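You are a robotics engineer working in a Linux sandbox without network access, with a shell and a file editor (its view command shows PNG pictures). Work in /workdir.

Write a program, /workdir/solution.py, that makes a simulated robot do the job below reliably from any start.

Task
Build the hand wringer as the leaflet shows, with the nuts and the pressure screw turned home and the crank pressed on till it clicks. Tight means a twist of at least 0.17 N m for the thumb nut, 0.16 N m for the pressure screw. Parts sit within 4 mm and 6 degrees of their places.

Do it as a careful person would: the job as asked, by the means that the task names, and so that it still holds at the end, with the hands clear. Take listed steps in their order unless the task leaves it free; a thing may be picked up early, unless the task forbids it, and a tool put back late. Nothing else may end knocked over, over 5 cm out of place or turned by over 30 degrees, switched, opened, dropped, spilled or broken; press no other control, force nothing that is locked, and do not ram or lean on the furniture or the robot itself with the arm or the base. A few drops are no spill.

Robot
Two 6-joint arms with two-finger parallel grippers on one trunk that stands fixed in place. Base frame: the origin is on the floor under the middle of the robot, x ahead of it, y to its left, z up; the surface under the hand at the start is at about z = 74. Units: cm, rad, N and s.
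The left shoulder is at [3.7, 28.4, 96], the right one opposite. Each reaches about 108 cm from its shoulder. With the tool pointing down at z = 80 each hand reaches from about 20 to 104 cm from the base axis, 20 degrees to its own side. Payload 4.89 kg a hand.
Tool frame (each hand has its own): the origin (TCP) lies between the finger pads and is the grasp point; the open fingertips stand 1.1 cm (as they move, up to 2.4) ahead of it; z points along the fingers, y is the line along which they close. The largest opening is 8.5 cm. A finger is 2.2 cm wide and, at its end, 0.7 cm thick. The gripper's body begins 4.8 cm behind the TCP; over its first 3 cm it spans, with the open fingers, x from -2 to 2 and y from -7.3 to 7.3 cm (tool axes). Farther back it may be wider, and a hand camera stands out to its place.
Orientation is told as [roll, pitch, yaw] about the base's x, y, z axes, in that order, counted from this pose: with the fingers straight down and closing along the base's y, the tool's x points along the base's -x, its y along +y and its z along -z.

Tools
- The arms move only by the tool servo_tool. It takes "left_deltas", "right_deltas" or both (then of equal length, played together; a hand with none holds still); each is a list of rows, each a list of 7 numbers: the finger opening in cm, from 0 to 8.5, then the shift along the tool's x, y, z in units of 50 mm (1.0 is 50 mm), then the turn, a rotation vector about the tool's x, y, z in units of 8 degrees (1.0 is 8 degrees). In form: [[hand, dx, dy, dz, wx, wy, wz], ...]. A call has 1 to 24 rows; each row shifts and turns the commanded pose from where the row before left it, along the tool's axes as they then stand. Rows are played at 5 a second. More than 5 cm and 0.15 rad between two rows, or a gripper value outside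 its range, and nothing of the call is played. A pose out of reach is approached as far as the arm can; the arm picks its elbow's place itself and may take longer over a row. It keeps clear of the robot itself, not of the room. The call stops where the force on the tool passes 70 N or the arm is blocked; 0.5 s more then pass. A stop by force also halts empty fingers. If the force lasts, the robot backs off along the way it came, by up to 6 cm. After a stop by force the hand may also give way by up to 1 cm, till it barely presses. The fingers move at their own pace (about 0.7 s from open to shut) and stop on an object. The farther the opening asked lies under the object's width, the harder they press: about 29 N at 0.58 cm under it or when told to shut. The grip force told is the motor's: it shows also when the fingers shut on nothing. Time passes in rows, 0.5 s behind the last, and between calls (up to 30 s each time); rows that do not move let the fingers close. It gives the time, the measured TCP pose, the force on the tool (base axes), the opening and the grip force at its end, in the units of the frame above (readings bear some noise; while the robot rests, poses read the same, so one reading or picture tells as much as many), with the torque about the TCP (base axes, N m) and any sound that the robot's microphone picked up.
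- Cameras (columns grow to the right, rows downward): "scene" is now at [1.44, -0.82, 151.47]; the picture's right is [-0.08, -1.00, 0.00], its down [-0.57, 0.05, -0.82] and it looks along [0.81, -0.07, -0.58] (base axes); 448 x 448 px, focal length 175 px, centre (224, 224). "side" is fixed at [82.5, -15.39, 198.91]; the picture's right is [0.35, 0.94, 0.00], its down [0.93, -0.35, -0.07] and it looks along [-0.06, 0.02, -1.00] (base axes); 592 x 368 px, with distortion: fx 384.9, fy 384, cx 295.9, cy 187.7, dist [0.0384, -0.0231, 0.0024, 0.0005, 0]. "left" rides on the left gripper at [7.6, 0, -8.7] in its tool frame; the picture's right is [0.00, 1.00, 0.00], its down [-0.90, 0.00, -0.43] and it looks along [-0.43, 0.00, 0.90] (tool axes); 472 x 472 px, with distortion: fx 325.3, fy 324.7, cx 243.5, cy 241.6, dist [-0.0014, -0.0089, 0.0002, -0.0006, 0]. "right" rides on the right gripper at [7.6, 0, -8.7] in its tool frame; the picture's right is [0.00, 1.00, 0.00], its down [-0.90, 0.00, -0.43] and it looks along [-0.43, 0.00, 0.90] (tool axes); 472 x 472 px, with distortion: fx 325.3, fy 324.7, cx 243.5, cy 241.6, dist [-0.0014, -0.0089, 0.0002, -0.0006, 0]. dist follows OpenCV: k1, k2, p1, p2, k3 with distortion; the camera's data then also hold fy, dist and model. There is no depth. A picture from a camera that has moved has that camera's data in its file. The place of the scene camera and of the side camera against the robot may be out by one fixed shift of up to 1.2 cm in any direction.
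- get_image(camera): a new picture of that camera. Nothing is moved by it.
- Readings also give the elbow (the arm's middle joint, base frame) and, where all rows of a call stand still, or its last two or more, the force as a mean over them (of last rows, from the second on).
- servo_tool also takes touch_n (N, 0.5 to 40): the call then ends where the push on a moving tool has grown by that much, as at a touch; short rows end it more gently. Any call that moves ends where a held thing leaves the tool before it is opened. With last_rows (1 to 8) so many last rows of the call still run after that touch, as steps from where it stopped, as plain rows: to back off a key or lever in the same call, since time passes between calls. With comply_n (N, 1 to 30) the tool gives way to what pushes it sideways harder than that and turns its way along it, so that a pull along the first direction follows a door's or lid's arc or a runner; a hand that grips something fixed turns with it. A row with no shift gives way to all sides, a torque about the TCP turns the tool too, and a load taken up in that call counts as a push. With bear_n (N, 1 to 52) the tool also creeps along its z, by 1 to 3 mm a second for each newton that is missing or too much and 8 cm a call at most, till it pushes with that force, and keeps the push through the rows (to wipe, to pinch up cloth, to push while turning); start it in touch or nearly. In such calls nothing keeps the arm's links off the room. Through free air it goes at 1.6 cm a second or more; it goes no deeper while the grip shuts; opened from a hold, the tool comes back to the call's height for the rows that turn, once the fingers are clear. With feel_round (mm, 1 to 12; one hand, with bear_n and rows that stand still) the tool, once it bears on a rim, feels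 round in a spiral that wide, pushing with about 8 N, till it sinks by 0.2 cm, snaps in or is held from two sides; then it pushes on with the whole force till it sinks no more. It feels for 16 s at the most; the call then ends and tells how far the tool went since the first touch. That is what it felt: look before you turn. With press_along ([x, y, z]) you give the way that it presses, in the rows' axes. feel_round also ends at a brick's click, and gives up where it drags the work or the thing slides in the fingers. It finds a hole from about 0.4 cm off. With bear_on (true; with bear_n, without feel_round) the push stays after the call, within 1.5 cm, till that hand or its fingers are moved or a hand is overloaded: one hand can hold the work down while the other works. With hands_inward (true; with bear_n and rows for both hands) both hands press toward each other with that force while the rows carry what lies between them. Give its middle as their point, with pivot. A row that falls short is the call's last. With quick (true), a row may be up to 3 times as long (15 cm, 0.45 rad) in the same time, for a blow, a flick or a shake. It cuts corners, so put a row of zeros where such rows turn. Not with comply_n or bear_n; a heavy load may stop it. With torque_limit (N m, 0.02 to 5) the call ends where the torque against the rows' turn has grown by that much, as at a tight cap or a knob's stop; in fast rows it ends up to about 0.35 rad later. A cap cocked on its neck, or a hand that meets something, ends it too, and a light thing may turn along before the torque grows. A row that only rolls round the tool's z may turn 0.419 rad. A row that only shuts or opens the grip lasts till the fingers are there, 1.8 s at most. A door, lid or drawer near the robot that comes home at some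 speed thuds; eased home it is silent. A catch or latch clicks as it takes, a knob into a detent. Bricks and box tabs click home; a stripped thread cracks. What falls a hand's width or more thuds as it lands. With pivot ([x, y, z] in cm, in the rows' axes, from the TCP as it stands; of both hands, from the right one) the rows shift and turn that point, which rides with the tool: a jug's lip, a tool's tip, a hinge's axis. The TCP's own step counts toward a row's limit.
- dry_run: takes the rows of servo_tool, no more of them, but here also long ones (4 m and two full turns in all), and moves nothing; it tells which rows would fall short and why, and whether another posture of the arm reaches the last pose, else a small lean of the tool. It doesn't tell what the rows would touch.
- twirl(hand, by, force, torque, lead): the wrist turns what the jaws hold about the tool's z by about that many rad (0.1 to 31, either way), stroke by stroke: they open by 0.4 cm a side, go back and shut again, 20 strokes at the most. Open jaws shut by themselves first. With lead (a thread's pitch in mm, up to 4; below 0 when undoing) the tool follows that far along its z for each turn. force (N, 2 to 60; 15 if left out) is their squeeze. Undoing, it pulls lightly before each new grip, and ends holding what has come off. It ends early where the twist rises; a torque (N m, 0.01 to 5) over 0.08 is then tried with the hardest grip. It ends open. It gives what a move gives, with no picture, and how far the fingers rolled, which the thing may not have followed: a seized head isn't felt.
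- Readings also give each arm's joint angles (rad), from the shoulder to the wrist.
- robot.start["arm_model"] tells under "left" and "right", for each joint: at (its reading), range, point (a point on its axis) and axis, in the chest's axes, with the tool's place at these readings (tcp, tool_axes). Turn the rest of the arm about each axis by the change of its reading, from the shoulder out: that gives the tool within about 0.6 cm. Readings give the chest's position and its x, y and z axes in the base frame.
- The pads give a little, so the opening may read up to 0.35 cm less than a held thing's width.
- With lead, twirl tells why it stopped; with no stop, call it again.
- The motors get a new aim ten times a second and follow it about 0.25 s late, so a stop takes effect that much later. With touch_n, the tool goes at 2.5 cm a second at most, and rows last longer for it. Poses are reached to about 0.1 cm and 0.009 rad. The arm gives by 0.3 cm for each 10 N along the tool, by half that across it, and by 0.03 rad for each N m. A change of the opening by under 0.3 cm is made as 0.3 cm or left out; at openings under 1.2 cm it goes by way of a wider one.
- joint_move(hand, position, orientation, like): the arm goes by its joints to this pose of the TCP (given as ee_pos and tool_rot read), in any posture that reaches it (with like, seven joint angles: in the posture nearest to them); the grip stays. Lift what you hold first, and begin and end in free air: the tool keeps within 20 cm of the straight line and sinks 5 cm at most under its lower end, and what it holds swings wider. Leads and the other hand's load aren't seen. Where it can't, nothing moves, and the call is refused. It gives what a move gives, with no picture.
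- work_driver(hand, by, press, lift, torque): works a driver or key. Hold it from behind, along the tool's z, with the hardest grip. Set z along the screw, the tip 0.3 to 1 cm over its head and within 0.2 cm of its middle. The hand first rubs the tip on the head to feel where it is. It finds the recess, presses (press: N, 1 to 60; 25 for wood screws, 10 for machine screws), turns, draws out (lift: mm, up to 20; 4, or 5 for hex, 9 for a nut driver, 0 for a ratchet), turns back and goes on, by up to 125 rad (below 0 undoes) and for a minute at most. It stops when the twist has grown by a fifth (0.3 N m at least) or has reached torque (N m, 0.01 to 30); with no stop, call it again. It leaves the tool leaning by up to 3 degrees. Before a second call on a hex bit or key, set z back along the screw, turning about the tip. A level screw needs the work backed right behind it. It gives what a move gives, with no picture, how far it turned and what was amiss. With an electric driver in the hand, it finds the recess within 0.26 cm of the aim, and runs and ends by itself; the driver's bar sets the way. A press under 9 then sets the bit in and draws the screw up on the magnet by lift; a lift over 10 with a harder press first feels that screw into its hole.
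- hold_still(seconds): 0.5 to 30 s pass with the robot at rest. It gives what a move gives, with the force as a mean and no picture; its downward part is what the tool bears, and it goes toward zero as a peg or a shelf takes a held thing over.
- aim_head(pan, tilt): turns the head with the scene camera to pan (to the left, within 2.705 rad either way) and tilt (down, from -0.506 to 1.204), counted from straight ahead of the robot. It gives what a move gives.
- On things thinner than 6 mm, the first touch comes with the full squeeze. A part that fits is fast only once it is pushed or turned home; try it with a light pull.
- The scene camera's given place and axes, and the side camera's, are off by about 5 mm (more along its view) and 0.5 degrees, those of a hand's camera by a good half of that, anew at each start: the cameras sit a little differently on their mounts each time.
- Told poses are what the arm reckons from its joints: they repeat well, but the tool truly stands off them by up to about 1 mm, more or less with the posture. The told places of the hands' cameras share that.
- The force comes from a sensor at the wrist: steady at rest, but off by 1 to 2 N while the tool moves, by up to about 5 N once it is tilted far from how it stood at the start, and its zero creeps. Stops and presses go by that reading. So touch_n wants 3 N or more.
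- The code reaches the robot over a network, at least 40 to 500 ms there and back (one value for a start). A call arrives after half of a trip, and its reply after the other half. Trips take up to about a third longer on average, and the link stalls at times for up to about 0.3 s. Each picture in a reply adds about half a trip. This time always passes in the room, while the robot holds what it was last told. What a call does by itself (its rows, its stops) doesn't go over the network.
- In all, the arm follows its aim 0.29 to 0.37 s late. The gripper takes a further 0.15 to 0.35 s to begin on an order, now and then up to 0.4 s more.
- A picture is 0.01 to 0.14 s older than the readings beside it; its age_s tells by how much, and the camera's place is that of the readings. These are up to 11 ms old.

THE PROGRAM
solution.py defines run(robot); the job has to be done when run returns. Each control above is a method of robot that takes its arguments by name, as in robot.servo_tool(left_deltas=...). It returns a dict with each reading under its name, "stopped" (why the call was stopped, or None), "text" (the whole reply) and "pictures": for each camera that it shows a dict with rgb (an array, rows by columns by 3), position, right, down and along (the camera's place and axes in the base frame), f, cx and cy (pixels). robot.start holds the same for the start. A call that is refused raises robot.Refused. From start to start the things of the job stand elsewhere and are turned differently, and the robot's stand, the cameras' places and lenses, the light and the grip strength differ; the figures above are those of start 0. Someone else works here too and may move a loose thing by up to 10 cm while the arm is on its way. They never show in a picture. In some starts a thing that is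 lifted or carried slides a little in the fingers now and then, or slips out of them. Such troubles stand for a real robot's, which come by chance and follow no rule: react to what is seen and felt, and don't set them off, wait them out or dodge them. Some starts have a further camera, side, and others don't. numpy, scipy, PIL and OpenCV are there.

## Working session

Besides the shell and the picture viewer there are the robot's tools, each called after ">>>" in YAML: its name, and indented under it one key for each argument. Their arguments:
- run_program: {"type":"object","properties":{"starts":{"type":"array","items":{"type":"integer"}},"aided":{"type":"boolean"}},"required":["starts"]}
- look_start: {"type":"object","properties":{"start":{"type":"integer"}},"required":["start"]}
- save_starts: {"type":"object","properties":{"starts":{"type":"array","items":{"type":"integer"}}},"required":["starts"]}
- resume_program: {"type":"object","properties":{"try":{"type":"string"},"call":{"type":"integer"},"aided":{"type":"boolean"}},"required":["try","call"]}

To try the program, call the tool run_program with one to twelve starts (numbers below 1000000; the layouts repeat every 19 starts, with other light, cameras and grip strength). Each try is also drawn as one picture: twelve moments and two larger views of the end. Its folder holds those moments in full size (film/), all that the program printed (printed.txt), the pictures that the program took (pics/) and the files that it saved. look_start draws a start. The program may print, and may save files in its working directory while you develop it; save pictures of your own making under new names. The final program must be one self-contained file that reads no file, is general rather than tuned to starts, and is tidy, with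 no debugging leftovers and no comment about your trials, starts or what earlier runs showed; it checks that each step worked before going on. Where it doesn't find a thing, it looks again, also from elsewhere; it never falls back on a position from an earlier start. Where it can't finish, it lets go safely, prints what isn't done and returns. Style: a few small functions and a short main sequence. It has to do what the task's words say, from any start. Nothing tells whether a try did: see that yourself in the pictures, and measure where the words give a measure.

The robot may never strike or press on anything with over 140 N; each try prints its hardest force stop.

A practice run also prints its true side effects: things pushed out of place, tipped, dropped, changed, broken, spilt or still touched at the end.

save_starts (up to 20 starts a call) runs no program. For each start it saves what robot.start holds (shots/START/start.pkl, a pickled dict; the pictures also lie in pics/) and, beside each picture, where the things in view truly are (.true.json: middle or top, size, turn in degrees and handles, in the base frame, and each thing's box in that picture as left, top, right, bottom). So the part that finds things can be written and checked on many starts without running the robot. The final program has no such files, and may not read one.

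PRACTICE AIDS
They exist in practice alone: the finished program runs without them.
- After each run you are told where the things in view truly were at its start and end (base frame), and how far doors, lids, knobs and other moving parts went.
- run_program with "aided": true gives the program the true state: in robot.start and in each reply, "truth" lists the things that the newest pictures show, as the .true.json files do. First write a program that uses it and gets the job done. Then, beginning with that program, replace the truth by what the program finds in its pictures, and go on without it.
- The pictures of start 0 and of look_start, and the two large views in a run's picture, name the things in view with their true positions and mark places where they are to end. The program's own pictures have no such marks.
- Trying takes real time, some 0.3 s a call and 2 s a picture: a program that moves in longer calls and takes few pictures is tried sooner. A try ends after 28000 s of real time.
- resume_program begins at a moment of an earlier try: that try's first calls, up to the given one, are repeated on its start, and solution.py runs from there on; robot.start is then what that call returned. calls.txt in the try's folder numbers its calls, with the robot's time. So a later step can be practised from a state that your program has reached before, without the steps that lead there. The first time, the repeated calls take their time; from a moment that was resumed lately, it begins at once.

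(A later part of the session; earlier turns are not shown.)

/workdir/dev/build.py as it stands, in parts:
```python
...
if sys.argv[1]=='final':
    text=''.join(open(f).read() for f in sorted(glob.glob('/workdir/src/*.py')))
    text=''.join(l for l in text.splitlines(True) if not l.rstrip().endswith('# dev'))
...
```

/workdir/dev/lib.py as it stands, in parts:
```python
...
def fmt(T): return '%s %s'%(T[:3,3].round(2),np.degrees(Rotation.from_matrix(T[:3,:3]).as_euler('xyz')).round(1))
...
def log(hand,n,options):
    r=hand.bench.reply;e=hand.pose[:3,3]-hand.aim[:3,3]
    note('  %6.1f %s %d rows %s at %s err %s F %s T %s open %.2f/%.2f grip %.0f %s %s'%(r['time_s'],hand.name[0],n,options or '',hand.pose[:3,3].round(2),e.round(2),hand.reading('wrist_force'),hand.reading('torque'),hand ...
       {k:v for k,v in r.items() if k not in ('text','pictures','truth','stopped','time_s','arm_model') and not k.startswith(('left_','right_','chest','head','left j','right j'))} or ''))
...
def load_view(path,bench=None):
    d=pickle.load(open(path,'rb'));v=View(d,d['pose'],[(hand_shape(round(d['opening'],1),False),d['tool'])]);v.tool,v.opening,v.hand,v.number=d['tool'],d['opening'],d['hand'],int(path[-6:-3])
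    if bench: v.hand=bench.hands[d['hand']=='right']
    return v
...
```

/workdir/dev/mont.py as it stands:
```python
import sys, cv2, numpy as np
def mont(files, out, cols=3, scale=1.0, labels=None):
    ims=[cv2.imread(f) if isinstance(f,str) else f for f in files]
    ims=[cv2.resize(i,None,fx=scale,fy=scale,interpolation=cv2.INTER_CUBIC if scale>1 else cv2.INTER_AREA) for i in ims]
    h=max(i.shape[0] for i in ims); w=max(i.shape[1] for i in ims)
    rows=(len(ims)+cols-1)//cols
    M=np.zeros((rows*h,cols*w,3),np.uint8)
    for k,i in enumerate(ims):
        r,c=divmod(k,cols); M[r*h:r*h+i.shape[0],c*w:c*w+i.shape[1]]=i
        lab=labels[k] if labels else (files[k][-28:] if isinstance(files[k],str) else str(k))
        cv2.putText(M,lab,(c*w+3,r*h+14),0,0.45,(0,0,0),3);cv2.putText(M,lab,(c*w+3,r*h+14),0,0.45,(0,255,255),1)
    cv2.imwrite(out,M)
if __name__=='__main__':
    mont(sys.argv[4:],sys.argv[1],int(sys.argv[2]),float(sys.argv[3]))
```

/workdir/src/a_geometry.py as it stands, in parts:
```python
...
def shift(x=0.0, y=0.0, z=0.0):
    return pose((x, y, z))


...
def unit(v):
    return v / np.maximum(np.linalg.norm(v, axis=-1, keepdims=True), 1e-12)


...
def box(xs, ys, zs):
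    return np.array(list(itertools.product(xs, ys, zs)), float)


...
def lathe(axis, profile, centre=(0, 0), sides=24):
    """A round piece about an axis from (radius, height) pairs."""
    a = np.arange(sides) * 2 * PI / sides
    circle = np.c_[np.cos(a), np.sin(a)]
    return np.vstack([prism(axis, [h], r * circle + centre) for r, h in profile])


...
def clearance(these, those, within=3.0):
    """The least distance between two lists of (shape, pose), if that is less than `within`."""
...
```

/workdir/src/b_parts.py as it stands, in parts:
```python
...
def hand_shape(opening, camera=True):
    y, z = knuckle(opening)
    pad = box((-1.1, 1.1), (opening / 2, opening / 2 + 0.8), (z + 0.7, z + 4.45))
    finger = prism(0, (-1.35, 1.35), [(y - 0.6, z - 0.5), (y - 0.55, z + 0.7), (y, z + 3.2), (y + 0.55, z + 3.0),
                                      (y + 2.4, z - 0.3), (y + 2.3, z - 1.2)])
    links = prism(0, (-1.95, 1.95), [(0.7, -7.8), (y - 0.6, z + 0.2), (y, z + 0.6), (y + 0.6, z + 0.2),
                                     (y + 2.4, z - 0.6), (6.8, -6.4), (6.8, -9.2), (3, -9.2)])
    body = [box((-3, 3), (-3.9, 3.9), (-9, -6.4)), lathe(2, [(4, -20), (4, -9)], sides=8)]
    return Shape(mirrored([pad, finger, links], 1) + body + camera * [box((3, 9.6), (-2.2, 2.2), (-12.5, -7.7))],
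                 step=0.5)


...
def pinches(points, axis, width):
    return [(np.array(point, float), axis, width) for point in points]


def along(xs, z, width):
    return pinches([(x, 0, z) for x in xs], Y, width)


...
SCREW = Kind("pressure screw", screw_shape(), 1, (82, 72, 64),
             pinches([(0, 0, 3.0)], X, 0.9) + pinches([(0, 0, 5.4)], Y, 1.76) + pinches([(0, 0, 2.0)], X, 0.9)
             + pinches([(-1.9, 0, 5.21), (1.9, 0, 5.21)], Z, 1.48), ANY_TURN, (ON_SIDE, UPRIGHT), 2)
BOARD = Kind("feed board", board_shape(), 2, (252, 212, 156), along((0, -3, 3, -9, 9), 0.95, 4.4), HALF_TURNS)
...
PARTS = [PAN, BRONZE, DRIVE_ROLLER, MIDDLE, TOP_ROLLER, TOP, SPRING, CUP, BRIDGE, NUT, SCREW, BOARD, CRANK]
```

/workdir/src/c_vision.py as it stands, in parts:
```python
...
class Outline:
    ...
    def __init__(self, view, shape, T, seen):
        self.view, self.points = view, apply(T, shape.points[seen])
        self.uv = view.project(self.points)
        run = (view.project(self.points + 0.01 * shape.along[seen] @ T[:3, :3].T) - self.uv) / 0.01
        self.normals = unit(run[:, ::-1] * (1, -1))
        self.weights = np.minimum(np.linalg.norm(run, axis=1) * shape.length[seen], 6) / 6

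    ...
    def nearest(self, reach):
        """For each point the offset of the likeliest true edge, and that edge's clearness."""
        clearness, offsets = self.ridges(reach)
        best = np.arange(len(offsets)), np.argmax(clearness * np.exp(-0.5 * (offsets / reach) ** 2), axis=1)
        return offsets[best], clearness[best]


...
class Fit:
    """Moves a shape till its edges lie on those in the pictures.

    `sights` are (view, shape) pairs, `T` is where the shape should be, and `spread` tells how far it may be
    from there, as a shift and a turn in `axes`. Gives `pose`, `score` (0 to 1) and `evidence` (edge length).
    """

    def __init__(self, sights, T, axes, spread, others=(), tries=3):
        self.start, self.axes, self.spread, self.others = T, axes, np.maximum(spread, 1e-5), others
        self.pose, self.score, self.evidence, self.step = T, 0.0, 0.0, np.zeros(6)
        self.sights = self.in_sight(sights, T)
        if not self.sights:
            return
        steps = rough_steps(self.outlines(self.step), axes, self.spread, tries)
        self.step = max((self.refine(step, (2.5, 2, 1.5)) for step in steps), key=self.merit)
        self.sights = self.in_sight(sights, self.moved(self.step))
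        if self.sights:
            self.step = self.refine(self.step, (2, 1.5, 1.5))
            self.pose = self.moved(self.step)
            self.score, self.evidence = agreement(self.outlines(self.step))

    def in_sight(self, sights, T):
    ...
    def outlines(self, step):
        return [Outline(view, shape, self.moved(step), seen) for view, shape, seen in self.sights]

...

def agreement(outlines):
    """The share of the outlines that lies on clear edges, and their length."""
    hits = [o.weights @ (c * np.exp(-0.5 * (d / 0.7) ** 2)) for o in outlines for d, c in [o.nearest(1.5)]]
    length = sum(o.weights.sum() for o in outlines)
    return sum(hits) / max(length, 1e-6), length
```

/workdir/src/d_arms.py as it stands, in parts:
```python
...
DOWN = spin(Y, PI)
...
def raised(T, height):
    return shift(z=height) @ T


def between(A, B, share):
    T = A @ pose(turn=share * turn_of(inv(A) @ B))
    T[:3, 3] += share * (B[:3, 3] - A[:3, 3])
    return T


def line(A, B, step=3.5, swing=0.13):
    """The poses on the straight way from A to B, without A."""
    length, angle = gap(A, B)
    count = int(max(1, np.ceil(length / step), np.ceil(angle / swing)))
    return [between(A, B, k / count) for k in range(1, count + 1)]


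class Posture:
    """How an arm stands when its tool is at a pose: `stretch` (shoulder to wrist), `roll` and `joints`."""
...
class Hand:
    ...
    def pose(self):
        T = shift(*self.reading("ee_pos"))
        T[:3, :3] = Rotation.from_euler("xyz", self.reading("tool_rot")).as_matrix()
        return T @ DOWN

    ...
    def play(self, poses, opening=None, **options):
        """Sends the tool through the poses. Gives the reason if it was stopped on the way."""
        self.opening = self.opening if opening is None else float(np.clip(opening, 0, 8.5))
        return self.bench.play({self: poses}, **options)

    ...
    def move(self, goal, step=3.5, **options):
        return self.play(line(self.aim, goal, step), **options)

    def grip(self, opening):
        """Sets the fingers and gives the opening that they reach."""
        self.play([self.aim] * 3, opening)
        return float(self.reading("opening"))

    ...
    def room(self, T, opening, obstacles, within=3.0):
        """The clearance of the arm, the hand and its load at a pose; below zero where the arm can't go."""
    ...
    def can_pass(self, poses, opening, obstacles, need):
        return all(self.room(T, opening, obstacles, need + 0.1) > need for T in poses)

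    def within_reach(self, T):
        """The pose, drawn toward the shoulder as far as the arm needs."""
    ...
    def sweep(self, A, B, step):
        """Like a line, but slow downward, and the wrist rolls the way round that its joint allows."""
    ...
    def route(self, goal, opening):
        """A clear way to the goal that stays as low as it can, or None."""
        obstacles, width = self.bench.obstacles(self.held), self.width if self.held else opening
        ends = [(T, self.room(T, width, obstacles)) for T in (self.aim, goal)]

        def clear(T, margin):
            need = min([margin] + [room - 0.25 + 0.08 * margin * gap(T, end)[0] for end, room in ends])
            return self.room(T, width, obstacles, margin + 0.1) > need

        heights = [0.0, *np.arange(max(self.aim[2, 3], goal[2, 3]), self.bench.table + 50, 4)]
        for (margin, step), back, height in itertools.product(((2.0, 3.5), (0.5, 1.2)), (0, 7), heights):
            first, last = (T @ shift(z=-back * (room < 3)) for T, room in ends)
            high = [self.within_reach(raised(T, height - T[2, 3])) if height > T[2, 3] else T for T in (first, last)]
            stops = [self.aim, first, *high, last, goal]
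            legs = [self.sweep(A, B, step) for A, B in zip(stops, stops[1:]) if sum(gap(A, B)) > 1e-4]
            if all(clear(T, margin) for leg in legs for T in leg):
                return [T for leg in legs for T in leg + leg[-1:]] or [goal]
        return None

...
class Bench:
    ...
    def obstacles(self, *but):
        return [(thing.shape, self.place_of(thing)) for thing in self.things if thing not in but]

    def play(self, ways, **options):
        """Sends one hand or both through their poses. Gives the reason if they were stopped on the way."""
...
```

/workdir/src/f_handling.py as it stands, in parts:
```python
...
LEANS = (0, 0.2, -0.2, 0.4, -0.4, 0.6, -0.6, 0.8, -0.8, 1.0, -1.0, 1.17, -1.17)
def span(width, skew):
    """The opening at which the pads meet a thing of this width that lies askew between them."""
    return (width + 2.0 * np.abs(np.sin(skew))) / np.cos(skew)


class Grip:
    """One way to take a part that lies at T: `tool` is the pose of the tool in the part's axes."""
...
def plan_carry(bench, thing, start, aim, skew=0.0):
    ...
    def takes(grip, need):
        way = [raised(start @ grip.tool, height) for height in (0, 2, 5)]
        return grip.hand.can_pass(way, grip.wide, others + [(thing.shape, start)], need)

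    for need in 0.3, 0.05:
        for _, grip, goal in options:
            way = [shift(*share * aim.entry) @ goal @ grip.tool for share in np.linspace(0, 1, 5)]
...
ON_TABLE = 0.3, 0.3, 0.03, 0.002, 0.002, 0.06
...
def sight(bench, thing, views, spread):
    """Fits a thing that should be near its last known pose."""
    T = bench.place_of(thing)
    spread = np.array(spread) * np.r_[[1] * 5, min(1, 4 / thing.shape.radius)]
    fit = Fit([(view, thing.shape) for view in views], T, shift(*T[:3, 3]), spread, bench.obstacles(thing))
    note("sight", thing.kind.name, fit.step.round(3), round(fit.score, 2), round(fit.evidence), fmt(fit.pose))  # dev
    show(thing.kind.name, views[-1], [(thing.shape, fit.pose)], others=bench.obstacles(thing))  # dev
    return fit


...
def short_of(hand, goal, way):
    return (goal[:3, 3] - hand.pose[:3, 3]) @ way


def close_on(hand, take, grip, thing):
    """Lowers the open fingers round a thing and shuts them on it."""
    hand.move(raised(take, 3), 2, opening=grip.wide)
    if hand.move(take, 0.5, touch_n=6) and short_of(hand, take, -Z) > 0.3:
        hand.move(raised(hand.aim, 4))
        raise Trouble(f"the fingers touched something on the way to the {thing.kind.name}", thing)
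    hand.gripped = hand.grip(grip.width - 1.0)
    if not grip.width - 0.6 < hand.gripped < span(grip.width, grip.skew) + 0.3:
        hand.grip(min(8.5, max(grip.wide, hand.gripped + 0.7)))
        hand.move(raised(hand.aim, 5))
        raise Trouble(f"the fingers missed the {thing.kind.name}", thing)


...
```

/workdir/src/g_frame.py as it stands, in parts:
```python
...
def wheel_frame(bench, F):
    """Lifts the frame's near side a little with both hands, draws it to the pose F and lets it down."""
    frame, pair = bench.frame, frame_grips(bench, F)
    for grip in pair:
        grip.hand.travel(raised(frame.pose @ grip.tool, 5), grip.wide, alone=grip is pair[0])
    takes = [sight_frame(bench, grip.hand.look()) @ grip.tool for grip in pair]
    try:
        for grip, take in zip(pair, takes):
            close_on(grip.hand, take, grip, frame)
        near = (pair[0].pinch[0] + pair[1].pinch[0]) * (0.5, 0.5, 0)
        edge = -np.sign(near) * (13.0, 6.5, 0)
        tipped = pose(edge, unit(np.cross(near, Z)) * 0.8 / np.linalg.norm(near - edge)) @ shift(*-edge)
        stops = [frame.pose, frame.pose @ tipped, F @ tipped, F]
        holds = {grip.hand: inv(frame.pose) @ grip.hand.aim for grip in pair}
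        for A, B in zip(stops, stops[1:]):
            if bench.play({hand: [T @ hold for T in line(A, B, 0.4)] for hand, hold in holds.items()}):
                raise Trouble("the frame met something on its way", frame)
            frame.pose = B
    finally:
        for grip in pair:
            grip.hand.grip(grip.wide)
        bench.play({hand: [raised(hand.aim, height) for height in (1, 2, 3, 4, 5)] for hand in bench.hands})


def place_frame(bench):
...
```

View /workdir/dev/tmp/o.png

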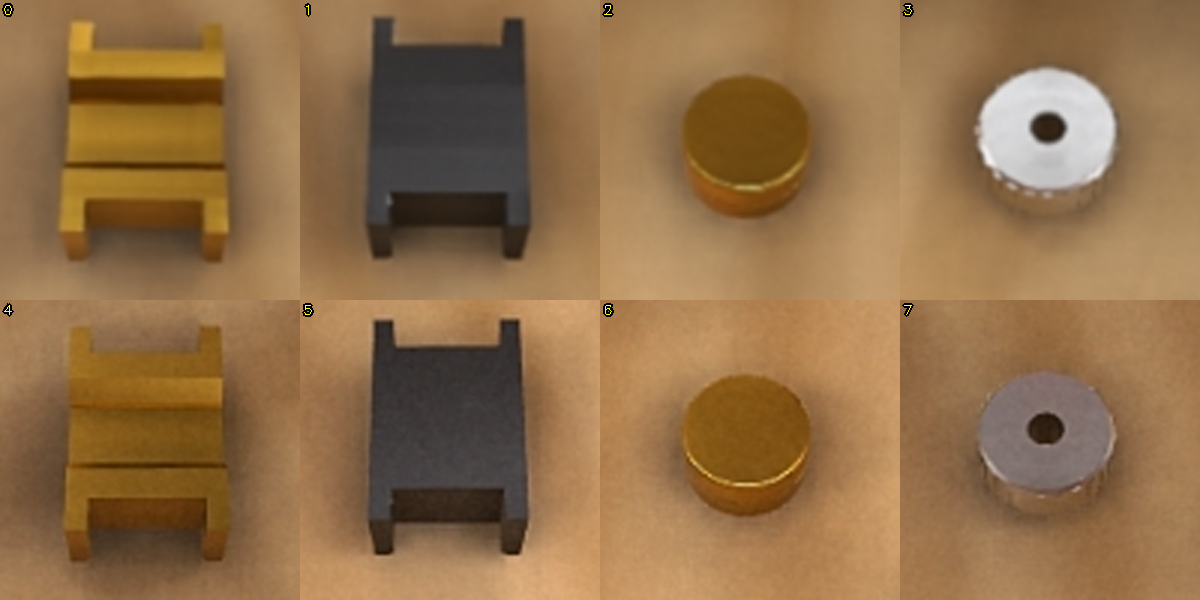

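```bash
cd /workdir; python3 - <<'E'
import re
def sub(f,a,b,n=1):
    s=open(f).read();assert s.count(a)>=1,(f,a);assert n!=1 or s.count(a)==1,(f,a,s.count(a));open(f,'w').write(s.replace(a,b))
B,F,H='src/b_parts.py','src/f_handling.py','src/h_steps.py'
sub(B,"""    body = [box((-3, 3), (-3.9, 3.9), (-9, -6.4)), lathe(2, [(4, -20), (4, -9)], sides=8)]
""","""    body = [box((-3, 3), (-3.9, 3.9), (-9, -6.4)), lathe(2, [(5.7, -14.5), (5.7, -8.2)], sides=12),
            lathe(2, [(4.3, -20), (4.3, -14.5)], sides=8)]
""")
sub(B,"pinches([(0, 0, 3.0)], X, 0.9)","pinches([(0, 0, 2.6)], X, 0.9)")
sub(F,"""        way = [raised(start @ grip.tool, height) for height in (0, 2, 5)]
        return grip.hand.can_pass(way, grip.wide, others + [(thing.shape, start)], need)
""","""        way = [raised(start @ grip.tool, height) for height in (0, 2, 5)]
        nearly_shut = hand_shape(round(span(grip.width, skew) + 0.25, 1))
        return (grip.hand.can_pass(way, grip.wide, others + [(thing.shape, start)], need)
                and clearance([(nearly_shut, grip.tool)], [(thing.shape, np.eye(4))]) > 0)
""")
sub(F,"""    hand.move(raised(take, 3), 2, opening=grip.wide)
    if hand.move(take, 0.5, touch_n=6) and short_of(hand, take, -Z) > 0.3:
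""","""    hand.grip(grip.wide)
    stopped = hand.play(line(hand.aim, raised(take, 3), 0.5) + line(raised(take, 3), take, 0.5), touch_n=6)
    if stopped and short_of(hand, take, -Z) > 0.3:
""")
E
cat > dev/tmp/selfhit.py <<'E'
exec(open('/workdir/dev/lib.py').read())
class Bn: table=0
class Hn: bench=Bn
for kind in PARTS:
  for r,T in enumerate(kind.rests):
    for pinch in kind.pinches[:5]:
        if abs(T[2,:3]@pinch[1])>.3: continue
        bad=[]
        for lean in LEANS:
            g=Grip(Hn,T,pinch,1,lean)
            c=clearance([(hand_shape(round(g.width+.25,1)),g.tool)],[(kind.shape,np.eye(4))])
            if c<=0: bad.append((lean,round(float(c),2)))
        if bad: print(kind.name,r,pinch[0],pinch[2],bad)
E
python3 dev/tmp/selfhit.py; cat dev/mock.py
```

```text
drip pan 0 [-2.    0.    1.65] 5.55 [(1.17, -0.11)]
drip pan 0 [2.   0.   1.65] 5.55 [(-1.17, -0.61)]
drip pan 0 [-6.    0.    1.65] 5.55 [(1.17, -0.89)]
drip pan 0 [6.   0.   1.65] 5.55 [(-0.8, -0.28), (-1.0, -1.57), (-1.17, -1.32)]
drip pan 2 [0.   0.   1.65] 5.55 [(1.17, -0.23), (-1.17, -0.23)]
drip pan 2 [-2.    0.    1.65] 5.55 [(1.17, -0.23), (-1.17, -0.72)]
drip pan 2 [2.   0.   1.65] 5.55 [(1.17, -0.29), (-1.17, -0.23)]
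drip pan 2 [-6.    0.    1.65] 5.55 [(-0.8, -0.79), (-1.0, -1.43), (-1.17, -1.18)]
drip pan 2 [6.   0.   1.65] 5.55 [(1.0, -0.03), (1.17, -0.89)]
drive roller 0 [ 0.3  0.  -0.3] 3.8 [(-0.8, -0.47), (-1.0, -2.06), (1.17, -1.18), (-1.17, -2.06)]
drive roller 0 [-0.7  0.  -0.3] 3.8 [(-1.0, -1.39), (1.17, -1.18), (-1.17, -1.93)]
drive roller 0 [ 1.3  0.  -0.3] 3.8 [(-0.8, -0.38), (-1.0, -2.06), (1.17, -1.18), (-1.17, -2.06)]
top roller 0 [ 0.   0.  -0.3] 3.8 [(-0.8, -0.4), (-1.0, -1.98), (1.17, -1.28), (-1.17, -2.06)]
top roller 0 [-1.   0.  -0.3] 3.8 [(-1.0, -1.14), (1.17, -1.28), (-1.17, -1.72)]
top roller 0 [ 1.   0.  -0.3] 3.8 [(-0.8, -0.51), (-1.0, -2.2), (1.17, -1.18), (-1.17, -2.06)]
leaf spring 0 [0. 0. 2.] 2.6 [(-1.0, -0.9), (-1.17, -1.96)]
leaf spring 2 [0. 0. 2.] 2.6 [(-0.8, -1.31), (1.0, -0.22), (-1.0, -1.96), (1.17, -1.8), (-1.17, -1.8)]
bridge 0 [0.  0.  1.1] 3.6 [(-1.0, -1.14), (1.17, -0.58), (-1.17, -1.95)]
bridge 2 [0.  0.  1.1] 3.6 [(-0.8, -0.19), (1.0, -0.07), (-1.0, -1.67), (1.17, -1.19), (-1.17, -1.95)]
pressure screw 0 [0.  0.  2.6] 0.9 [(0.8, -0.07), (1.0, -0.21), (1.17, -0.37)]
pressure screw 0 [0. 0. 2.] 0.9 [(1.0, -0.04), (1.17, -0.35)]
pressure screw 0 [-1.9   0.    5.21] 1.48 [(0, -0.05), (0.2, -0.16), (-0.2, -0.07), (0.4, -0.29), (-0.4, -0.07), (0.6, -0.15), (-0.6, -0.11), (-0.8, -0.24), (-1.0, -0.34), (-1.17, -0.48)]
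pressure screw 0 [1.9  0.   5.21] 1.48 [(0, -0.08), (0.2, -0.05), (-0.2, -0.16), (0.4, -0.07), (-0.4, -0.29), (0.6, -0.11), (-0.6, -0.15), (0.8, -0.24), (1.0, -0.34), (1.17, -0.48)]
pressure screw 1 [0.  0.  2.6] 0.9 [(0, -1.06), (0.2, -1.08), (-0.2, -1.08), (0.4, -0.65), (-0.4, -0.65), (0.6, -0.54), (-0.6, -0.54), (0.8, -0.44), (-0.8, -0.44), (1.0, -0.33), (-1.0, -0.33), (1.17, -0.28), (-1.17, -0.3)]
pressure screw 1 [0. 0. 2.] 0.9 [(0, -1.03), (0.2, -0.98), (-0.2, -0.98), (0.4, -0.81), (-0.4, -0.81), (0.6, -0.42), (-0.6, -0.42), (0.8, -0.23), (-0.8, -0.23), (1.0, -0.13), (-1.0, -0.13)]
feed board 0 [0.   0.   0.95] 4.4 [(-1.0, -1.1), (1.17, -0.74), (-1.17, -2.08)]
feed board 0 [-3.    0.    0.95] 4.4 [(1.17, -0.46)]
feed board 0 [3.   0.   0.95] 4.4 [(-0.8, -0.14), (-1.0, -1.88), (-1.17, -1.63)]
feed board 0 [-9.    0.    0.95] 4.4 [(1.17, -0.46)]
feed board 0 [9.   0.   0.95] 4.4 [(-0.8, -0.14), (-1.0, -0.8), (-1.17, -1.89)]
crank 0 [ 0.   0.  -3.3] 1.0 [(-0.8, -0.17), (1.0, -0.35), (-1.0, -0.49), (1.17, -0.62), (-1.17, -0.88)]
crank 0 [ 0.   0.  -2.6] 1.0 [(0.8, -0.2), (1.0, -0.52), (-1.0, -0.44), (1.17, -0.8), (-1.17, -0.85)]
crank 1 [ 0.   0.  -3.3] 1.0 [(0.8, -0.17), (1.0, -0.49), (-1.0, -0.35), (1.17, -0.88), (-1.17, -0.62)]
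crank 1 [ 0.   0.  -2.6] 1.0 [(-0.8, -0.2), (1.0, -0.44), (-1.0, -0.5), (1.17, -0.85), (-1.17, -0.8)]
"kinematic mock: plans the whole job on a surveyed layout"
exec(open('/workdir/dev/lib.py').read())
import copy,types,traceback
V='-v' in sys.argv
class Mock:
    class Refused(Exception): pass
    def __init__(s):
        s.start=pickle.load(open('/workdir/shots/0/start.pkl','rb'));s.T={n:pose((42,58*k,110),.3*k*Z)@DOWN for n,k in (('left',1),('right',-1))};s.open={'left':8.5,'right':8.5};s.block={'left':0,'right':0};s.t=0;s.calls=0;s.pics=0
        s.start.update(s.reply())
    def reply(s,**kw):
        r=dict(stopped=None,time_s=round(s.t,1));s.calls+=1
        for n,T in s.T.items():
            r[n+'_ee_pos']=T[:3,3];r[n+'_tool_rot']=Rotation.from_matrix((T@inv(DOWN))[:3,:3]).as_euler('xyz');r[n+'_opening']=max(s.open[n],s.block[n])
            r[n+'_wrist_force']=r[n+'_torque']=np.zeros(3);r[n+'_grasp_force']=0
        return {**r,**kw}
    def servo_tool(s,left_deltas=None,right_deltas=None,**o):
        for n,rows in (('left',left_deltas),('right',right_deltas)):
            for r in rows or ():
                d,w=np.array(r[1:4])*5,np.radians(np.array(r[4:])*8)
                roll=np.abs(d).max()<1e-6 and np.abs(w[:2]).max()<1e-6
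                assert 0<=r[0]<=8.5 and np.linalg.norm(d)<=5 and np.linalg.norm(w)<=(.419 if roll else .15),r
                s.T[n]=s.T[n]@pose(d,w);s.open[n]=r[0];check(n)
        assert 1<=len(left_deltas or right_deltas)<=24
        s.t+=.2*len(left_deltas or right_deltas)+.9;return s.reply()
    def twirl(s,hand,**k): s.t+=160;s.open[hand]=3.2;return s.reply(**{'stopped':'twist','fingers rolled':37})
def check(n):
    h=B.hands[n=='right'];T=R.T[n];P=Posture(h.side,T)
    if not P.sound: WORST.append((-9,STEP,n,'unsound',round(P.stretch,1),round(P.roll,2)))
    if not FAST and 'within' not in STEP:
        for t in B.things:
            if t is not h.held:
                c=clearance([(hand_shape(round(max(R.open[n],R.block[n]),1)),T)],[(t.shape,B.place_of(t))],.1)
                if c<-.25 and t is not BUSY[0]: WORST.append((round(c,2),STEP,n,t.kind.name))
def note(*a):
    if V and a[0] in ('carry','poke','crank released at','stopover','frame plan'): print('  ',*a)
    elif a[0]=='stopover': print('   stop',a[1],a[3],end=';')
    elif a[0]=='frame plan' and a[1]!=a[3]: print('   frame',a[1].split(']')[0],a[3].split(']')[0],a[4])
    elif a[0]=='crank released at': print('   crank',a[1].split('[')[2].split()[0])
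log=show=truth=save=lambda *a,**k:None
def look(self):
    R.t+=1.5;R.pics+=1;return types.SimpleNamespace(tool=self.pose,opening=self.width)
Hand.look=look
def sight(bench,thing,views,spread): return types.SimpleNamespace(pose=bench.place_of(thing),score=.6,evidence=99,step=np.zeros(6))
def sight_held(hand,view): hand.held.pose=hand.pose@hand.hold;return True
Fit=lambda *a,**k:types.SimpleNamespace(step=np.zeros(6),score=1)
def find_frame(bench): pass
def look_again(bench,t): pass
_close=close_on
def close_on(hand,take,grip,thing):
    BUSY[0]=thing;R.block[hand.name]=span(grip.width,grip.skew)-.15;_close(hand,take,grip,thing)
_lg=let_go
def let_go(hand,*a,**k):
    _lg(hand,*a,**k);R.block[hand.name]=0
def press(hand,goal,way,limit,done):
    hand.move(goal,1);B.reply['heard']='snap';return 0
_pb=push_bearing
def push_bearing(b,t,s): BUSY[0]=t;_pb(b,t,s)
_wind=wind;_ss=screw_stroke
def screw_stroke(b,h,sc,slow):
    R.block[h.name]=5.2;_ss(b,h,sc,slow);R.block[h.name]=0;return sc.seat[2,3]<18.5
_bring=bring
def bring(*a,**k):
    h,s=_bring(*a,**k);B.reply['stopped']='touch';return h,s
def plot(B,title):
    im=np.full((330,560,3),255,np.uint8);px=lambda p:np.int32(np.c_[(60-p[:,1])*3.8,(120-p[:,0])*3.8])
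    cv2.polylines(im,[px(B.rim)],True,(150,150,150))
    for t in B.things:
        if t.seat is None:
            c=px(apply(t.pose,t.shape.corners));cv2.polylines(im,[cv2.convexHull(c)],True,(0,0,0) if t.kind not in (NUT,SCREW,CRANK) else (0,0,255));cv2.putText(im,t.kind.name.split()[-1][:3],tuple(c.mean(0).astype(int)),0,.35,(200,0,0))
    cv2.putText(im,title,(5,15),0,.5,(0,0,0));return im
K={k.name:k for k in globals().values() if isinstance(k,Kind)}
FAST='-f' in sys.argv
for s in [int(a) for a in sys.argv[1:] if a[0]!='-']:
    R=Mock();B=Bench(R);th,B.rim=pickle.load(open('/workdir/dev/tmp/lay_%d.pk'%s,'rb'))[:2]
    B.things=[Thing(K[n],T) for n,T in th];B.frame=B.loose(FRAME)[0];WORST=[];BUSY=[None]
    yaw=np.radians([o['yaw'] for o in json.load(open(glob.glob('/workdir/shots/%d/pics/*scene.true.json'%s)[0]))['things'] if 'frame' in o['name']][0])
    if abs(wrap(yaw_of(B.frame.pose)-yaw))>1: B.frame.pose=B.frame.pose@spin(Z,PI)
    print('layout',s);t0=time.time()
    for STEP,step,*args in STEPS[3:]+[('end',clear_hands)]:
        t1=time.time();R.block={'left':0,'right':0}
        try: globals()[step.__name__](B,*args)
        except Trouble as e:
            print('   FAIL',STEP,e);cv2.imwrite('/workdir/dev/tmp/fail_%d.png'%s,plot(B,'%d %s'%(s,STEP)))
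            pickle.dump(([(t.kind.name,t.pose,t.seat) for t in B.things],B.rim),open('/workdir/dev/tmp/fail_%d.pk'%s,'wb'));break
        except Exception: traceback.print_exc(file=sys.stdout);break
        if time.time()-t1>15: print('   slow',STEP,round(time.time()-t1))
    seen=set()
    for w in sorted(WORST):
        if w[1:4] not in seen: seen.add(w[1:4]);print('   hit',w)
    print('   sim',round(R.t),'calls',R.calls,'pics',R.pics,'cpu',round(time.time()-t0))
```

```bash
cd /workdir; cat > dev/sub.py <<'E'
A,B,C,D,E,F,G,H,I=sorted(__import__('glob').glob('/workdir/src/*.py'))
def sub(f,a,b):
    s=open(f).read();assert s.count(a)==1,(f,a,s.count(a));open(f,'w').write(s.replace(a,b))
E
python3 - <<'E'
exec(open('/workdir/dev/sub.py').read())
sub(B,"[(-1.9, 0, 5.21), (1.9, 0, 5.21)]","[(-2.1, 0, 5.21), (2.1, 0, 5.21)]")
sub(F,"""        nearly_shut = hand_shape(round(span(grip.width, skew) + 0.25, 1))
        return (grip.hand.can_pass(way, grip.wide, others + [(thing.shape, start)], need)
                and clearance([(nearly_shut, grip.tool)], [(thing.shape, np.eye(4))]) > 0)
""","""        nearly_shut = hand_shape(round(grip.width + 0.25, 1))
        return (grip.hand.can_pass(way, grip.wide, others + [(thing.shape, start)], need)
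                and (skew or clearance([(nearly_shut, grip.tool)], [(thing.shape, np.eye(4))]) > -0.03))
""")
E
cat dev/par.sh; time dev/par.sh dev/mock.py 0 1 2 3 4 5 6 7 8 9 10 11 12 13 14 15 16 17 18 2>&1 | cut -c1-260
```

```text
#!/bin/bash
# par.sh script args... : run script once per arg, 2 at a time, outputs kept together
s=$1; shift
printf '%s\n' "$@" | OMP_NUM_THREADS=1 OPENBLAS_NUM_THREADS=1 xargs -P2 -I{} sh -c "python3 $s {} > /tmp/par_\$\$.txt 2>&1; cat /tmp/par_\$\$.txt; rm /tmp/par_\$\$.txt"
layout 1
   crank -80.2
   sim 1631 calls 340 pics 68 cpu 13
layout 0
   stop leaf spring (-0.4, 0);   frame [ 87.98 -12.01  74.09 [ 71.98 -12.01  74.09 ['thumb nut', 'thumb nut', 'pressure screw']
   stop thumb nut (0, 0);   stop thumb nut (0, 0);   stop pressure screw (-0.4, 0);   crank -80.2
   sim 1839 calls 418 pics 78 cpu 16
layout 2
   stop pressure screw (0, 0);   crank -80.2
   sim 1637 calls 350 pics 70 cpu 13
layout 3
   stop leaf spring (0, 0);   frame [ 82.98 -18.44  74.02 [ 72.98 -18.44  74.02 ['thumb nut', 'thumb nut']
   stop thumb nut (0, 0);   stop thumb nut (0, 0);   crank -80.2
   sim 1750 calls 389 pics 76 cpu 15
layout 4
   stop leaf spring (0, 0);   frame [ 82.75 -18.12  73.95 [ 74.75 -18.12  73.95 ['thumb nut']
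   stop thumb nut (0, 0);   stop thumb nut (0, 0);   stop pressure screw (-0.2, 0);   crank -80.2
   sim 1766 calls 399 pics 78 cpu 16
layout 5
   stop pressure screw (1.0, 0);   FAIL pressure screw the right hand finds no clear way
   sim 1336 calls 236 pics 56 cpu 12
layout 6
   frame [ 77.88 -23.98  74.1  [ 75.88 -25.98  74.1  []
   stop thumb nut (0, 0);   crank -80.2
   sim 1730 calls 375 pics 72 cpu 16
layout 7
   frame [74.53  2.17 73.92 [66.53  2.17 73.92 ['thumb nut']
   stop thumb nut (0, 0);   stop thumb nut (0.6, 0);   stop pressure screw (0, 0);   crank -80.2
   sim 1759 calls 387 pics 76 cpu 18
layout 8
   stop thumb nut (0, 0);   stop pressure screw (0, 0);   crank -80.2
   sim 1720 calls 368 pics 72 cpu 17
layout 9
   frame [68.97  1.54 74.   [66.97  1.54 74.   ['thumb nut']
   stop thumb nut (0, 0);   crank -80.2
   sim 1675 calls 363 pics 72 cpu 15
layout 10
   stop leaf spring (0, 0);   frame [88.63 -5.77 73.93 [ 72.63 -13.77  73.93 ['thumb nut', 'thumb nut', 'thumb nut', 'thumb nut']
   stop thumb nut (0, 0);   stop thumb nut (0, 0);   stop thumb nut (0, 0);   stop thumb nut (0, 0);   stop pressure screw (-0.2, 0);   crank -80.2
   sim 1901 calls 437 pics 82 cpu 17
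layout 11
   stop bronze bearing (0.2, 0);   stop pressure screw (1.0, 0);   crank -80.2
   sim 1752 calls 380 pics 72 cpu 16
layout 13
   frame [ 78.03 -17.63  73.96 [ 74.03 -19.63  73.96 ['thumb nut']
   stop thumb nut (0, 0);   crank -80.2
   sim 1678 calls 362 pics 72 cpu 14
layout 12
   stop leaf spring (0, 0);   frame [ 83.5  -17.97  73.93 [ 75.5  -23.97  73.93 ['thumb nut', 'crank']
   stop thumb nut (0, 0);   stop crank (0.6, 0);   stop pressure screw (-0.2, 0);   crank -80.2
   sim 1770 calls 401 pics 78 cpu 15
layout 14
   stop bronze bearing (-0.4, 0);   frame [87.08 -6.88 73.98 [ 71.08 -12.88  73.98 ['thumb nut', 'thumb nut', 'crank', 'thumb nut']
   stop thumb nut (0, 0);   stop thumb nut (0, 0);   stop crank (-0.2, 0);   stop thumb nut (0, 0);   stop thumb nut (-0.2, 0);   stop pressure screw (-0.8, -0.2);   crank -80.2
   sim 1915 calls 442 pics 84 cpu 19
layout 15
   stop leaf spring (-0.2, 0);   frame [ 84.46 -14.7   74.03 [ 72.46 -12.7   74.03 ['thumb nut', 'thumb nut', 'thumb nut', 'thumb nut']
   stop thumb nut (0, 0);   stop thumb nut (0, 0);   stop thumb nut (0, 0);   stop thumb nut (0, 0);   stop feed board (0.6, 0.4);   crank -80.2
   sim 1838 calls 422 pics 82 cpu 20
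layout 16
   frame [ 80.07 -13.7   74.01 [ 72.07 -13.7   74.01 ['thumb nut', 'thumb nut']
   stop thumb nut (0, 0);   stop thumb nut (0, 0);   crank -80.2
   sim 1738 calls 386 pics 74 cpu 14
layout 17
   frame [81.38 -4.1  73.99 [ 71.38 -10.1   73.99 ['thumb nut', 'crank']
   stop thumb nut (0, 0);   stop crank (-0.2, 0);   stop pressure screw (1.0, 0);   crank -80.2
   sim 1807 calls 400 pics 76 cpu 16
layout 18
   frame [68.43  1.47 74.03 [66.43  1.47 74.03 ['thumb nut']
   stop thumb nut (0, 0);   crank -80.2
   sim 1714 calls 374 pics 72 cpu 15
real	2m39.713s
user	5m4.142s
sys	0m1.658s
```

```bash
cd /workdir; python3 dev/mock.py -v 5 | tail -5;  python3 dev/mock.py -v -f 11 17 18 | grep screw
```

```text
   carry thumb nut right 0 [0.  0.  1.1] [ 64.8  -19.74  97.75] [-179.9    0.2  179. ]
   stopover pressure screw right (1.0, 0) [ 86.3  -24.83  74.92] [90.  -0.  85.3] -> [ 49.2  -10.02  74.88] [90.  0.  0.]
   carry pressure screw left 0.6 [0.  0.  2.6] [65.83 -7.62 97.75] [-180.    55.8  149. ]
   FAIL pressure screw the right hand finds no clear way
   sim 1336 calls 236 pics 56 cpu 12
   stopover pressure screw right (1.0, 0) [ 93.23 -19.2   74.89] [90.   0.  82.2] -> [ 52.89 -11.85  74.88] [90.  0.  0.]
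   carry pressure screw left 0.4 [0.  0.  2.6] [ 69.54 -11.65  97.5 ] [-179.8   67.   150.9]
   stopover pressure screw right (1.0, 0) [100.75 -24.98  74.9 ] [  90.    -0.  -144.7] -> [ 61.89 -31.04  74.88] [ 90.   0. -90.]
   carry pressure screw right -0.4 [0.  0.  2.6] [ 72.26 -11.72  97.44] [179.7 -66.9 120.2]
   carry pressure screw right 0 [0.  0.  5.4] [ 66.43   1.49 101.27] [-180.    -0.  -155.6]
```

View /workdir/dev/tmp/fail_5.png

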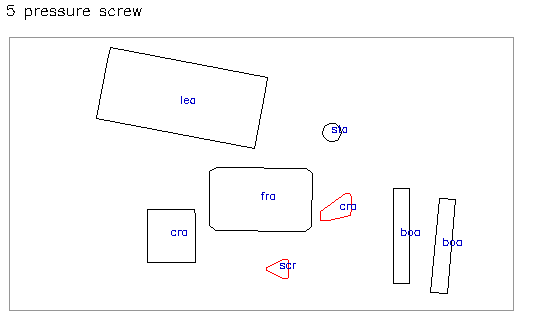

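```bash
cd /workdir; cat > dev/tmp/r5.py <<'E'
import sys
sys.argv=['x','-f','5']
exec(open('/workdir/dev/mock.py').read())
h=B.hands[1];print(fmt(h.aim),h.aim[:3,2].round(2))
goal=pose((42,-58,110),-.3*Z)@DOWN
a=raised(h.aim,110-h.aim[2,3])
for T in h.sweep(h.aim,a,3.5)+h.sweep(a,goal,3.5):
    P=Posture(-1,T);print(T[:3,3].round(0),T[:3,2].round(2),round(P.stretch),round(P.radius),round(P.roll,2),round(T[:3,2]@[-np.sin(P.pan),np.cos(P.pan),0],2),P.sound,round(h.room(T,2,B.obstacles()),1))
E
python3 dev/tmp/r5.py | tail -32
```

```text
[ 46. -15. 104.] [ 0.84 -0.   -0.54] 27 33 -2.84 -0.42 True 3.0
[ 46. -15. 107.] [ 0.84 -0.   -0.54] 29 33 -2.84 -0.42 True 3.0
[ 46. -15. 110.] [ 0.84 -0.   -0.54] 31 33 -2.84 -0.42 True 3.0
[ 46. -17. 110.] [ 0.82 -0.02 -0.57] 31 32 -2.73 -0.4 True 3.0
[ 45. -18. 110.] [ 0.81 -0.03 -0.59] 30 32 -2.62 -0.38 True 3.0
[ 45. -20. 110.] [ 0.78 -0.05 -0.62] 30 31 -2.52 -0.36 True 3.0
[ 45. -21. 110.] [ 0.76 -0.06 -0.64] 30 31 -2.43 -0.34 True 3.0
[ 45. -23. 110.] [ 0.74 -0.08 -0.67] 30 30 -2.33 -0.31 True 3.0
[ 45. -24. 110.] [ 0.72 -0.09 -0.69] 31 30 -2.24 -0.28 True 3.0
[ 45. -26. 110.] [ 0.69 -0.1  -0.72] 31 29 -2.15 -0.25 True 3.0
[ 45. -27. 110.] [ 0.67 -0.11 -0.74] 31 29 -2.07 -0.23 True 3.0
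[ 45. -29. 110.] [ 0.64 -0.12 -0.76] 31 28 -1.99 -0.2 True 3.0
[ 44. -30. 110.] [ 0.61 -0.13 -0.78] 32 28 -1.91 -0.17 True 3.0
[ 44. -31. 110.] [ 0.58 -0.13 -0.8 ] 32 28 -1.83 -0.14 False -9.0
[ 44. -33. 110.] [ 0.55 -0.13 -0.82] 33 28 -1.76 -0.11 False -9.0
[ 44. -34. 110.] [ 0.52 -0.14 -0.84] 33 28 -1.69 -0.09 False -9.0
[ 44. -36. 110.] [ 0.49 -0.14 -0.86] 34 28 -1.62 -0.06 False -9.0
[ 44. -37. 110.] [ 0.46 -0.14 -0.88] 34 28 -1.55 -0.04 False -9.0
[ 44. -39. 110.] [ 0.43 -0.14 -0.89] 35 28 -1.48 -0.02 True 3.0
[ 44. -40. 110.] [ 0.39 -0.13 -0.91] 36 28 -1.41 -0.01 True 3.0
[ 43. -42. 110.] [ 0.36 -0.13 -0.92] 36 29 -1.34 0.01 True 3.0
[ 43. -43. 110.] [ 0.33 -0.13 -0.94] 37 29 -1.27 0.02 True 3.0
[ 43. -45. 110.] [ 0.29 -0.12 -0.95] 38 30 -1.2 0.02 True 3.0
[ 43. -46. 110.] [ 0.26 -0.11 -0.96] 39 31 -1.12 0.03 True 3.0
[ 43. -48. 110.] [ 0.23 -0.1  -0.97] 40 32 -1.05 0.03 True 3.0
[ 43. -49. 110.] [ 0.19 -0.09 -0.98] 41 32 -0.97 0.03 True 3.0
[ 43. -51. 110.] [ 0.16 -0.08 -0.98] 42 33 -0.89 0.03 True 3.0
[ 43. -52. 110.] [ 0.13 -0.06 -0.99] 43 34 -0.81 0.03 True 3.0
[ 42. -54. 110.] [ 0.1  -0.05 -0.99] 44 36 -0.73 0.02 True 3.0
[ 42. -55. 110.] [ 0.06 -0.03 -1.  ] 45 37 -0.64 0.01 True 3.0
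[ 42. -57. 110.] [ 0.03 -0.02 -1.  ] 46 38 -0.55 0.01 True 3.0
[ 42. -58. 110.] [ 0. -0. -1.] 47 39 -0.47 0.0 True 3.0
```

```bash
cd /workdir; python3 - <<'E'
exec(open('/workdir/dev/sub.py').read())
# route: straighten the tool on the way if need be
sub(D,"""        for (margin, step), back, height in itertools.product(((2.0, 3.5), (0.5, 1.2)), (0, 7), heights):
            first, last = (T @ shift(z=-back * (room < 3)) for T, room in ends)
            high = [self.within_reach(raised(T, height - T[2, 3])) if height > T[2, 3] else T for T in (first, last)]
            stops = [self.aim, first, *high, last, goal]
""","""        paces, either = ((2.0, 3.5), (0.5, 1.2)), (False, True)
        for (margin, step), upright, backing, height in itertools.product(paces, either, either, heights):
            first, last = (T @ shift(z=-7 * (backing and room < 3)) for T, room in ends)
            high = [self.within_reach(raised(T, height - T[2, 3])) if height > T[2, 3] else T for T in (first, last)]
            across = [self.within_reach(pointing_down(T)) for T in high if upright]
            stops = [self.aim, first, high[0], *across, high[1], last, goal]
""")
sub(D,"""def between(A, B, share):""","""def pointing_down(T):
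    return T @ pose(turn=Rotation.align_vectors([-T[2, :3]], [Z])[0].as_rotvec())


def between(A, B, share):""")
# cross-edge check
sub(C,"""        self.normals = unit(run[:, ::-1] * (1, -1))
""","""        self.normals, self.lengthwise = unit(run[:, ::-1] * (1, -1)), np.abs(shape.along[seen, 0]) > 0.8
""")
sub(C,"""def agreement(outlines):
    \"\"\"The share of the outlines that lies on clear edges, and their length.\"\"\"
    hits = [o.weights @ (c * np.exp(-0.5 * (d / 0.7) ** 2)) for o in outlines for d, c in [o.nearest(1.5)]]
    length = sum(o.weights.sum() for o in outlines)
    return sum(hits) / max(length, 1e-6), length
""","""def agreement(outlines, lengthwise=1):
    \"\"\"The share of the outlines that lies on clear edges, and their length. Edges along the shape's x may be left out.\"\"\"
    hits = length = 0.0
    for outline in outlines:
        weights, (offsets, clearness) = outline.weights * np.where(outline.lengthwise, lengthwise, 1), outline.nearest(1.5)
        hits, length = hits + weights @ (clearness * np.exp(-0.5 * (offsets / 0.7) ** 2)), length + weights.sum()
    return hits / max(length, 1e-6), length
""")
sub(C,"""    from there, as a shift and a turn in `axes`. Gives `pose`, `score` (0 to 1) and `evidence` (edge length).
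""","""    from there, as a shift and a turn in `axes`. Gives `pose`, `evidence` (edge length), `score` (0 to 1) and
    `end_score`, which leaves out the edges that would fit just as well with the thing shifted along its length.
""")
sub(C,"""        self.pose, self.score, self.evidence, self.step = T, 0.0, 0.0, np.zeros(6)
""","""        self.pose, self.score, self.end_score, self.evidence, self.step = T, 0.0, 0.0, 0.0, np.zeros(6)
""")
sub(C,"""            self.score, self.evidence = agreement(self.outlines(self.step))
""","""            outlines = self.outlines(self.step)
            (self.score, self.evidence), self.end_score = agreement(outlines), agreement(outlines, 0)[0]
""")
sub(F,"round(fit.score, 2), round(fit.evidence), fmt(fit.pose))  # dev","round(fit.score, 2), round(fit.evidence), fmt(fit.pose), 'ends', round(fit.end_score, 2))  # dev")
E
cat > dev/tmp/ends.py <<'E'
"end scores at the pick looks, true pose and shifted along x"
exec(open('/workdir/dev/lib.py').read())
import re,collections
K={k.name:k for k in globals().values() if isinstance(k,Kind)}
res=collections.defaultdict(list)
for run in sorted(glob.glob('/workdir/runs/026_start*')):
    for l in open(run+'/log.txt'):
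        m=re.match(r'  view (\d+)',l)
        if m: n=int(m[1])
        m=re.match(r'sight (.*?) \[.*?\] (\S+) \d+ \[(.*?)\] \[(.*?)\]',l)
        if m and m[1]!='frame':
            p=np.array(m[3].split(),float)
            if p[2]>78: continue
            T=shift(*p);T[:3,:3]=Rotation.from_euler('xyz',np.array(m[4].split(),float),degrees=True).as_matrix()
            v=load_view(run+'/views/%03d.pk'%n);sh=K[m[1]].shape
            out=[]
            for d in (0,4,-4):
                P=T@shift(d);f=Fit([(v,sh)],P,shift(*P[:3,3]),np.array(ON_TABLE)*np.r_[[1]*5,min(1,4/sh.radius)]);out+=[f.score,f.end_score]
            res[m[1]].append(out)
for k,r in res.items():
    r=np.array(r);print('%-15s true score %.2f..%.2f ends %.2f..%.2f | shifted score ..%.2f ends ..%.2f  min-of-both ..%.2f'%(k,r[:,0].min(),r[:,0].max(),r[:,1].min(),r[:,1].max(),r[:,[2,4]].max(),r[:,[3,5]].max(),np.minimum(r[:,[2,4]],r[:,[3,5]]).max()))
E
python3 dev/tmp/ends.py
```

```text
drip pan        true score 0.68..0.86 ends 0.51..0.88 | shifted score ..0.64 ends ..0.06  min-of-both ..0.06
bronze bearing  true score 0.45..0.76 ends 0.49..0.69 | shifted score ..0.15 ends ..0.19  min-of-both ..0.15
drive roller    true score 0.49..0.56 ends 0.39..0.52 | shifted score ..0.37 ends ..0.07  min-of-both ..0.07
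middle bearing  true score 0.54..0.65 ends 0.55..0.65 | shifted score ..0.15 ends ..0.21  min-of-both ..0.15
top roller      true score 0.61..0.68 ends 0.42..0.60 | shifted score ..0.56 ends ..0.11  min-of-both ..0.11
top bearing     true score 0.54..0.68 ends 0.56..0.69 | shifted score ..0.17 ends ..0.21  min-of-both ..0.17
leaf spring     true score 0.56..0.72 ends 0.26..0.53 | shifted score ..0.49 ends ..0.23  min-of-both ..0.23
thrust cup      true score 0.54..0.69 ends 0.49..0.70 | shifted score ..0.10 ends ..0.06  min-of-both ..0.06
bridge          true score 0.56..0.62 ends 0.50..0.58 | shifted score ..0.29 ends ..0.13  min-of-both ..0.13
thumb nut       true score 0.44..0.62 ends 0.43..0.62 | shifted score ..0.16 ends ..0.15  min-of-both ..0.15
pressure screw  true score 0.30..0.46 ends 0.31..0.46 | shifted score ..0.15 ends ..0.15  min-of-both ..0.13
feed board      true score 0.83..0.87 ends 0.60..0.72 | shifted score ..0.79 ends ..0.02  min-of-both ..0.02
crank           true score 0.52..0.52 ends 0.45..0.45 | shifted score ..0.07 ends ..0.07  min-of-both ..0.07
```

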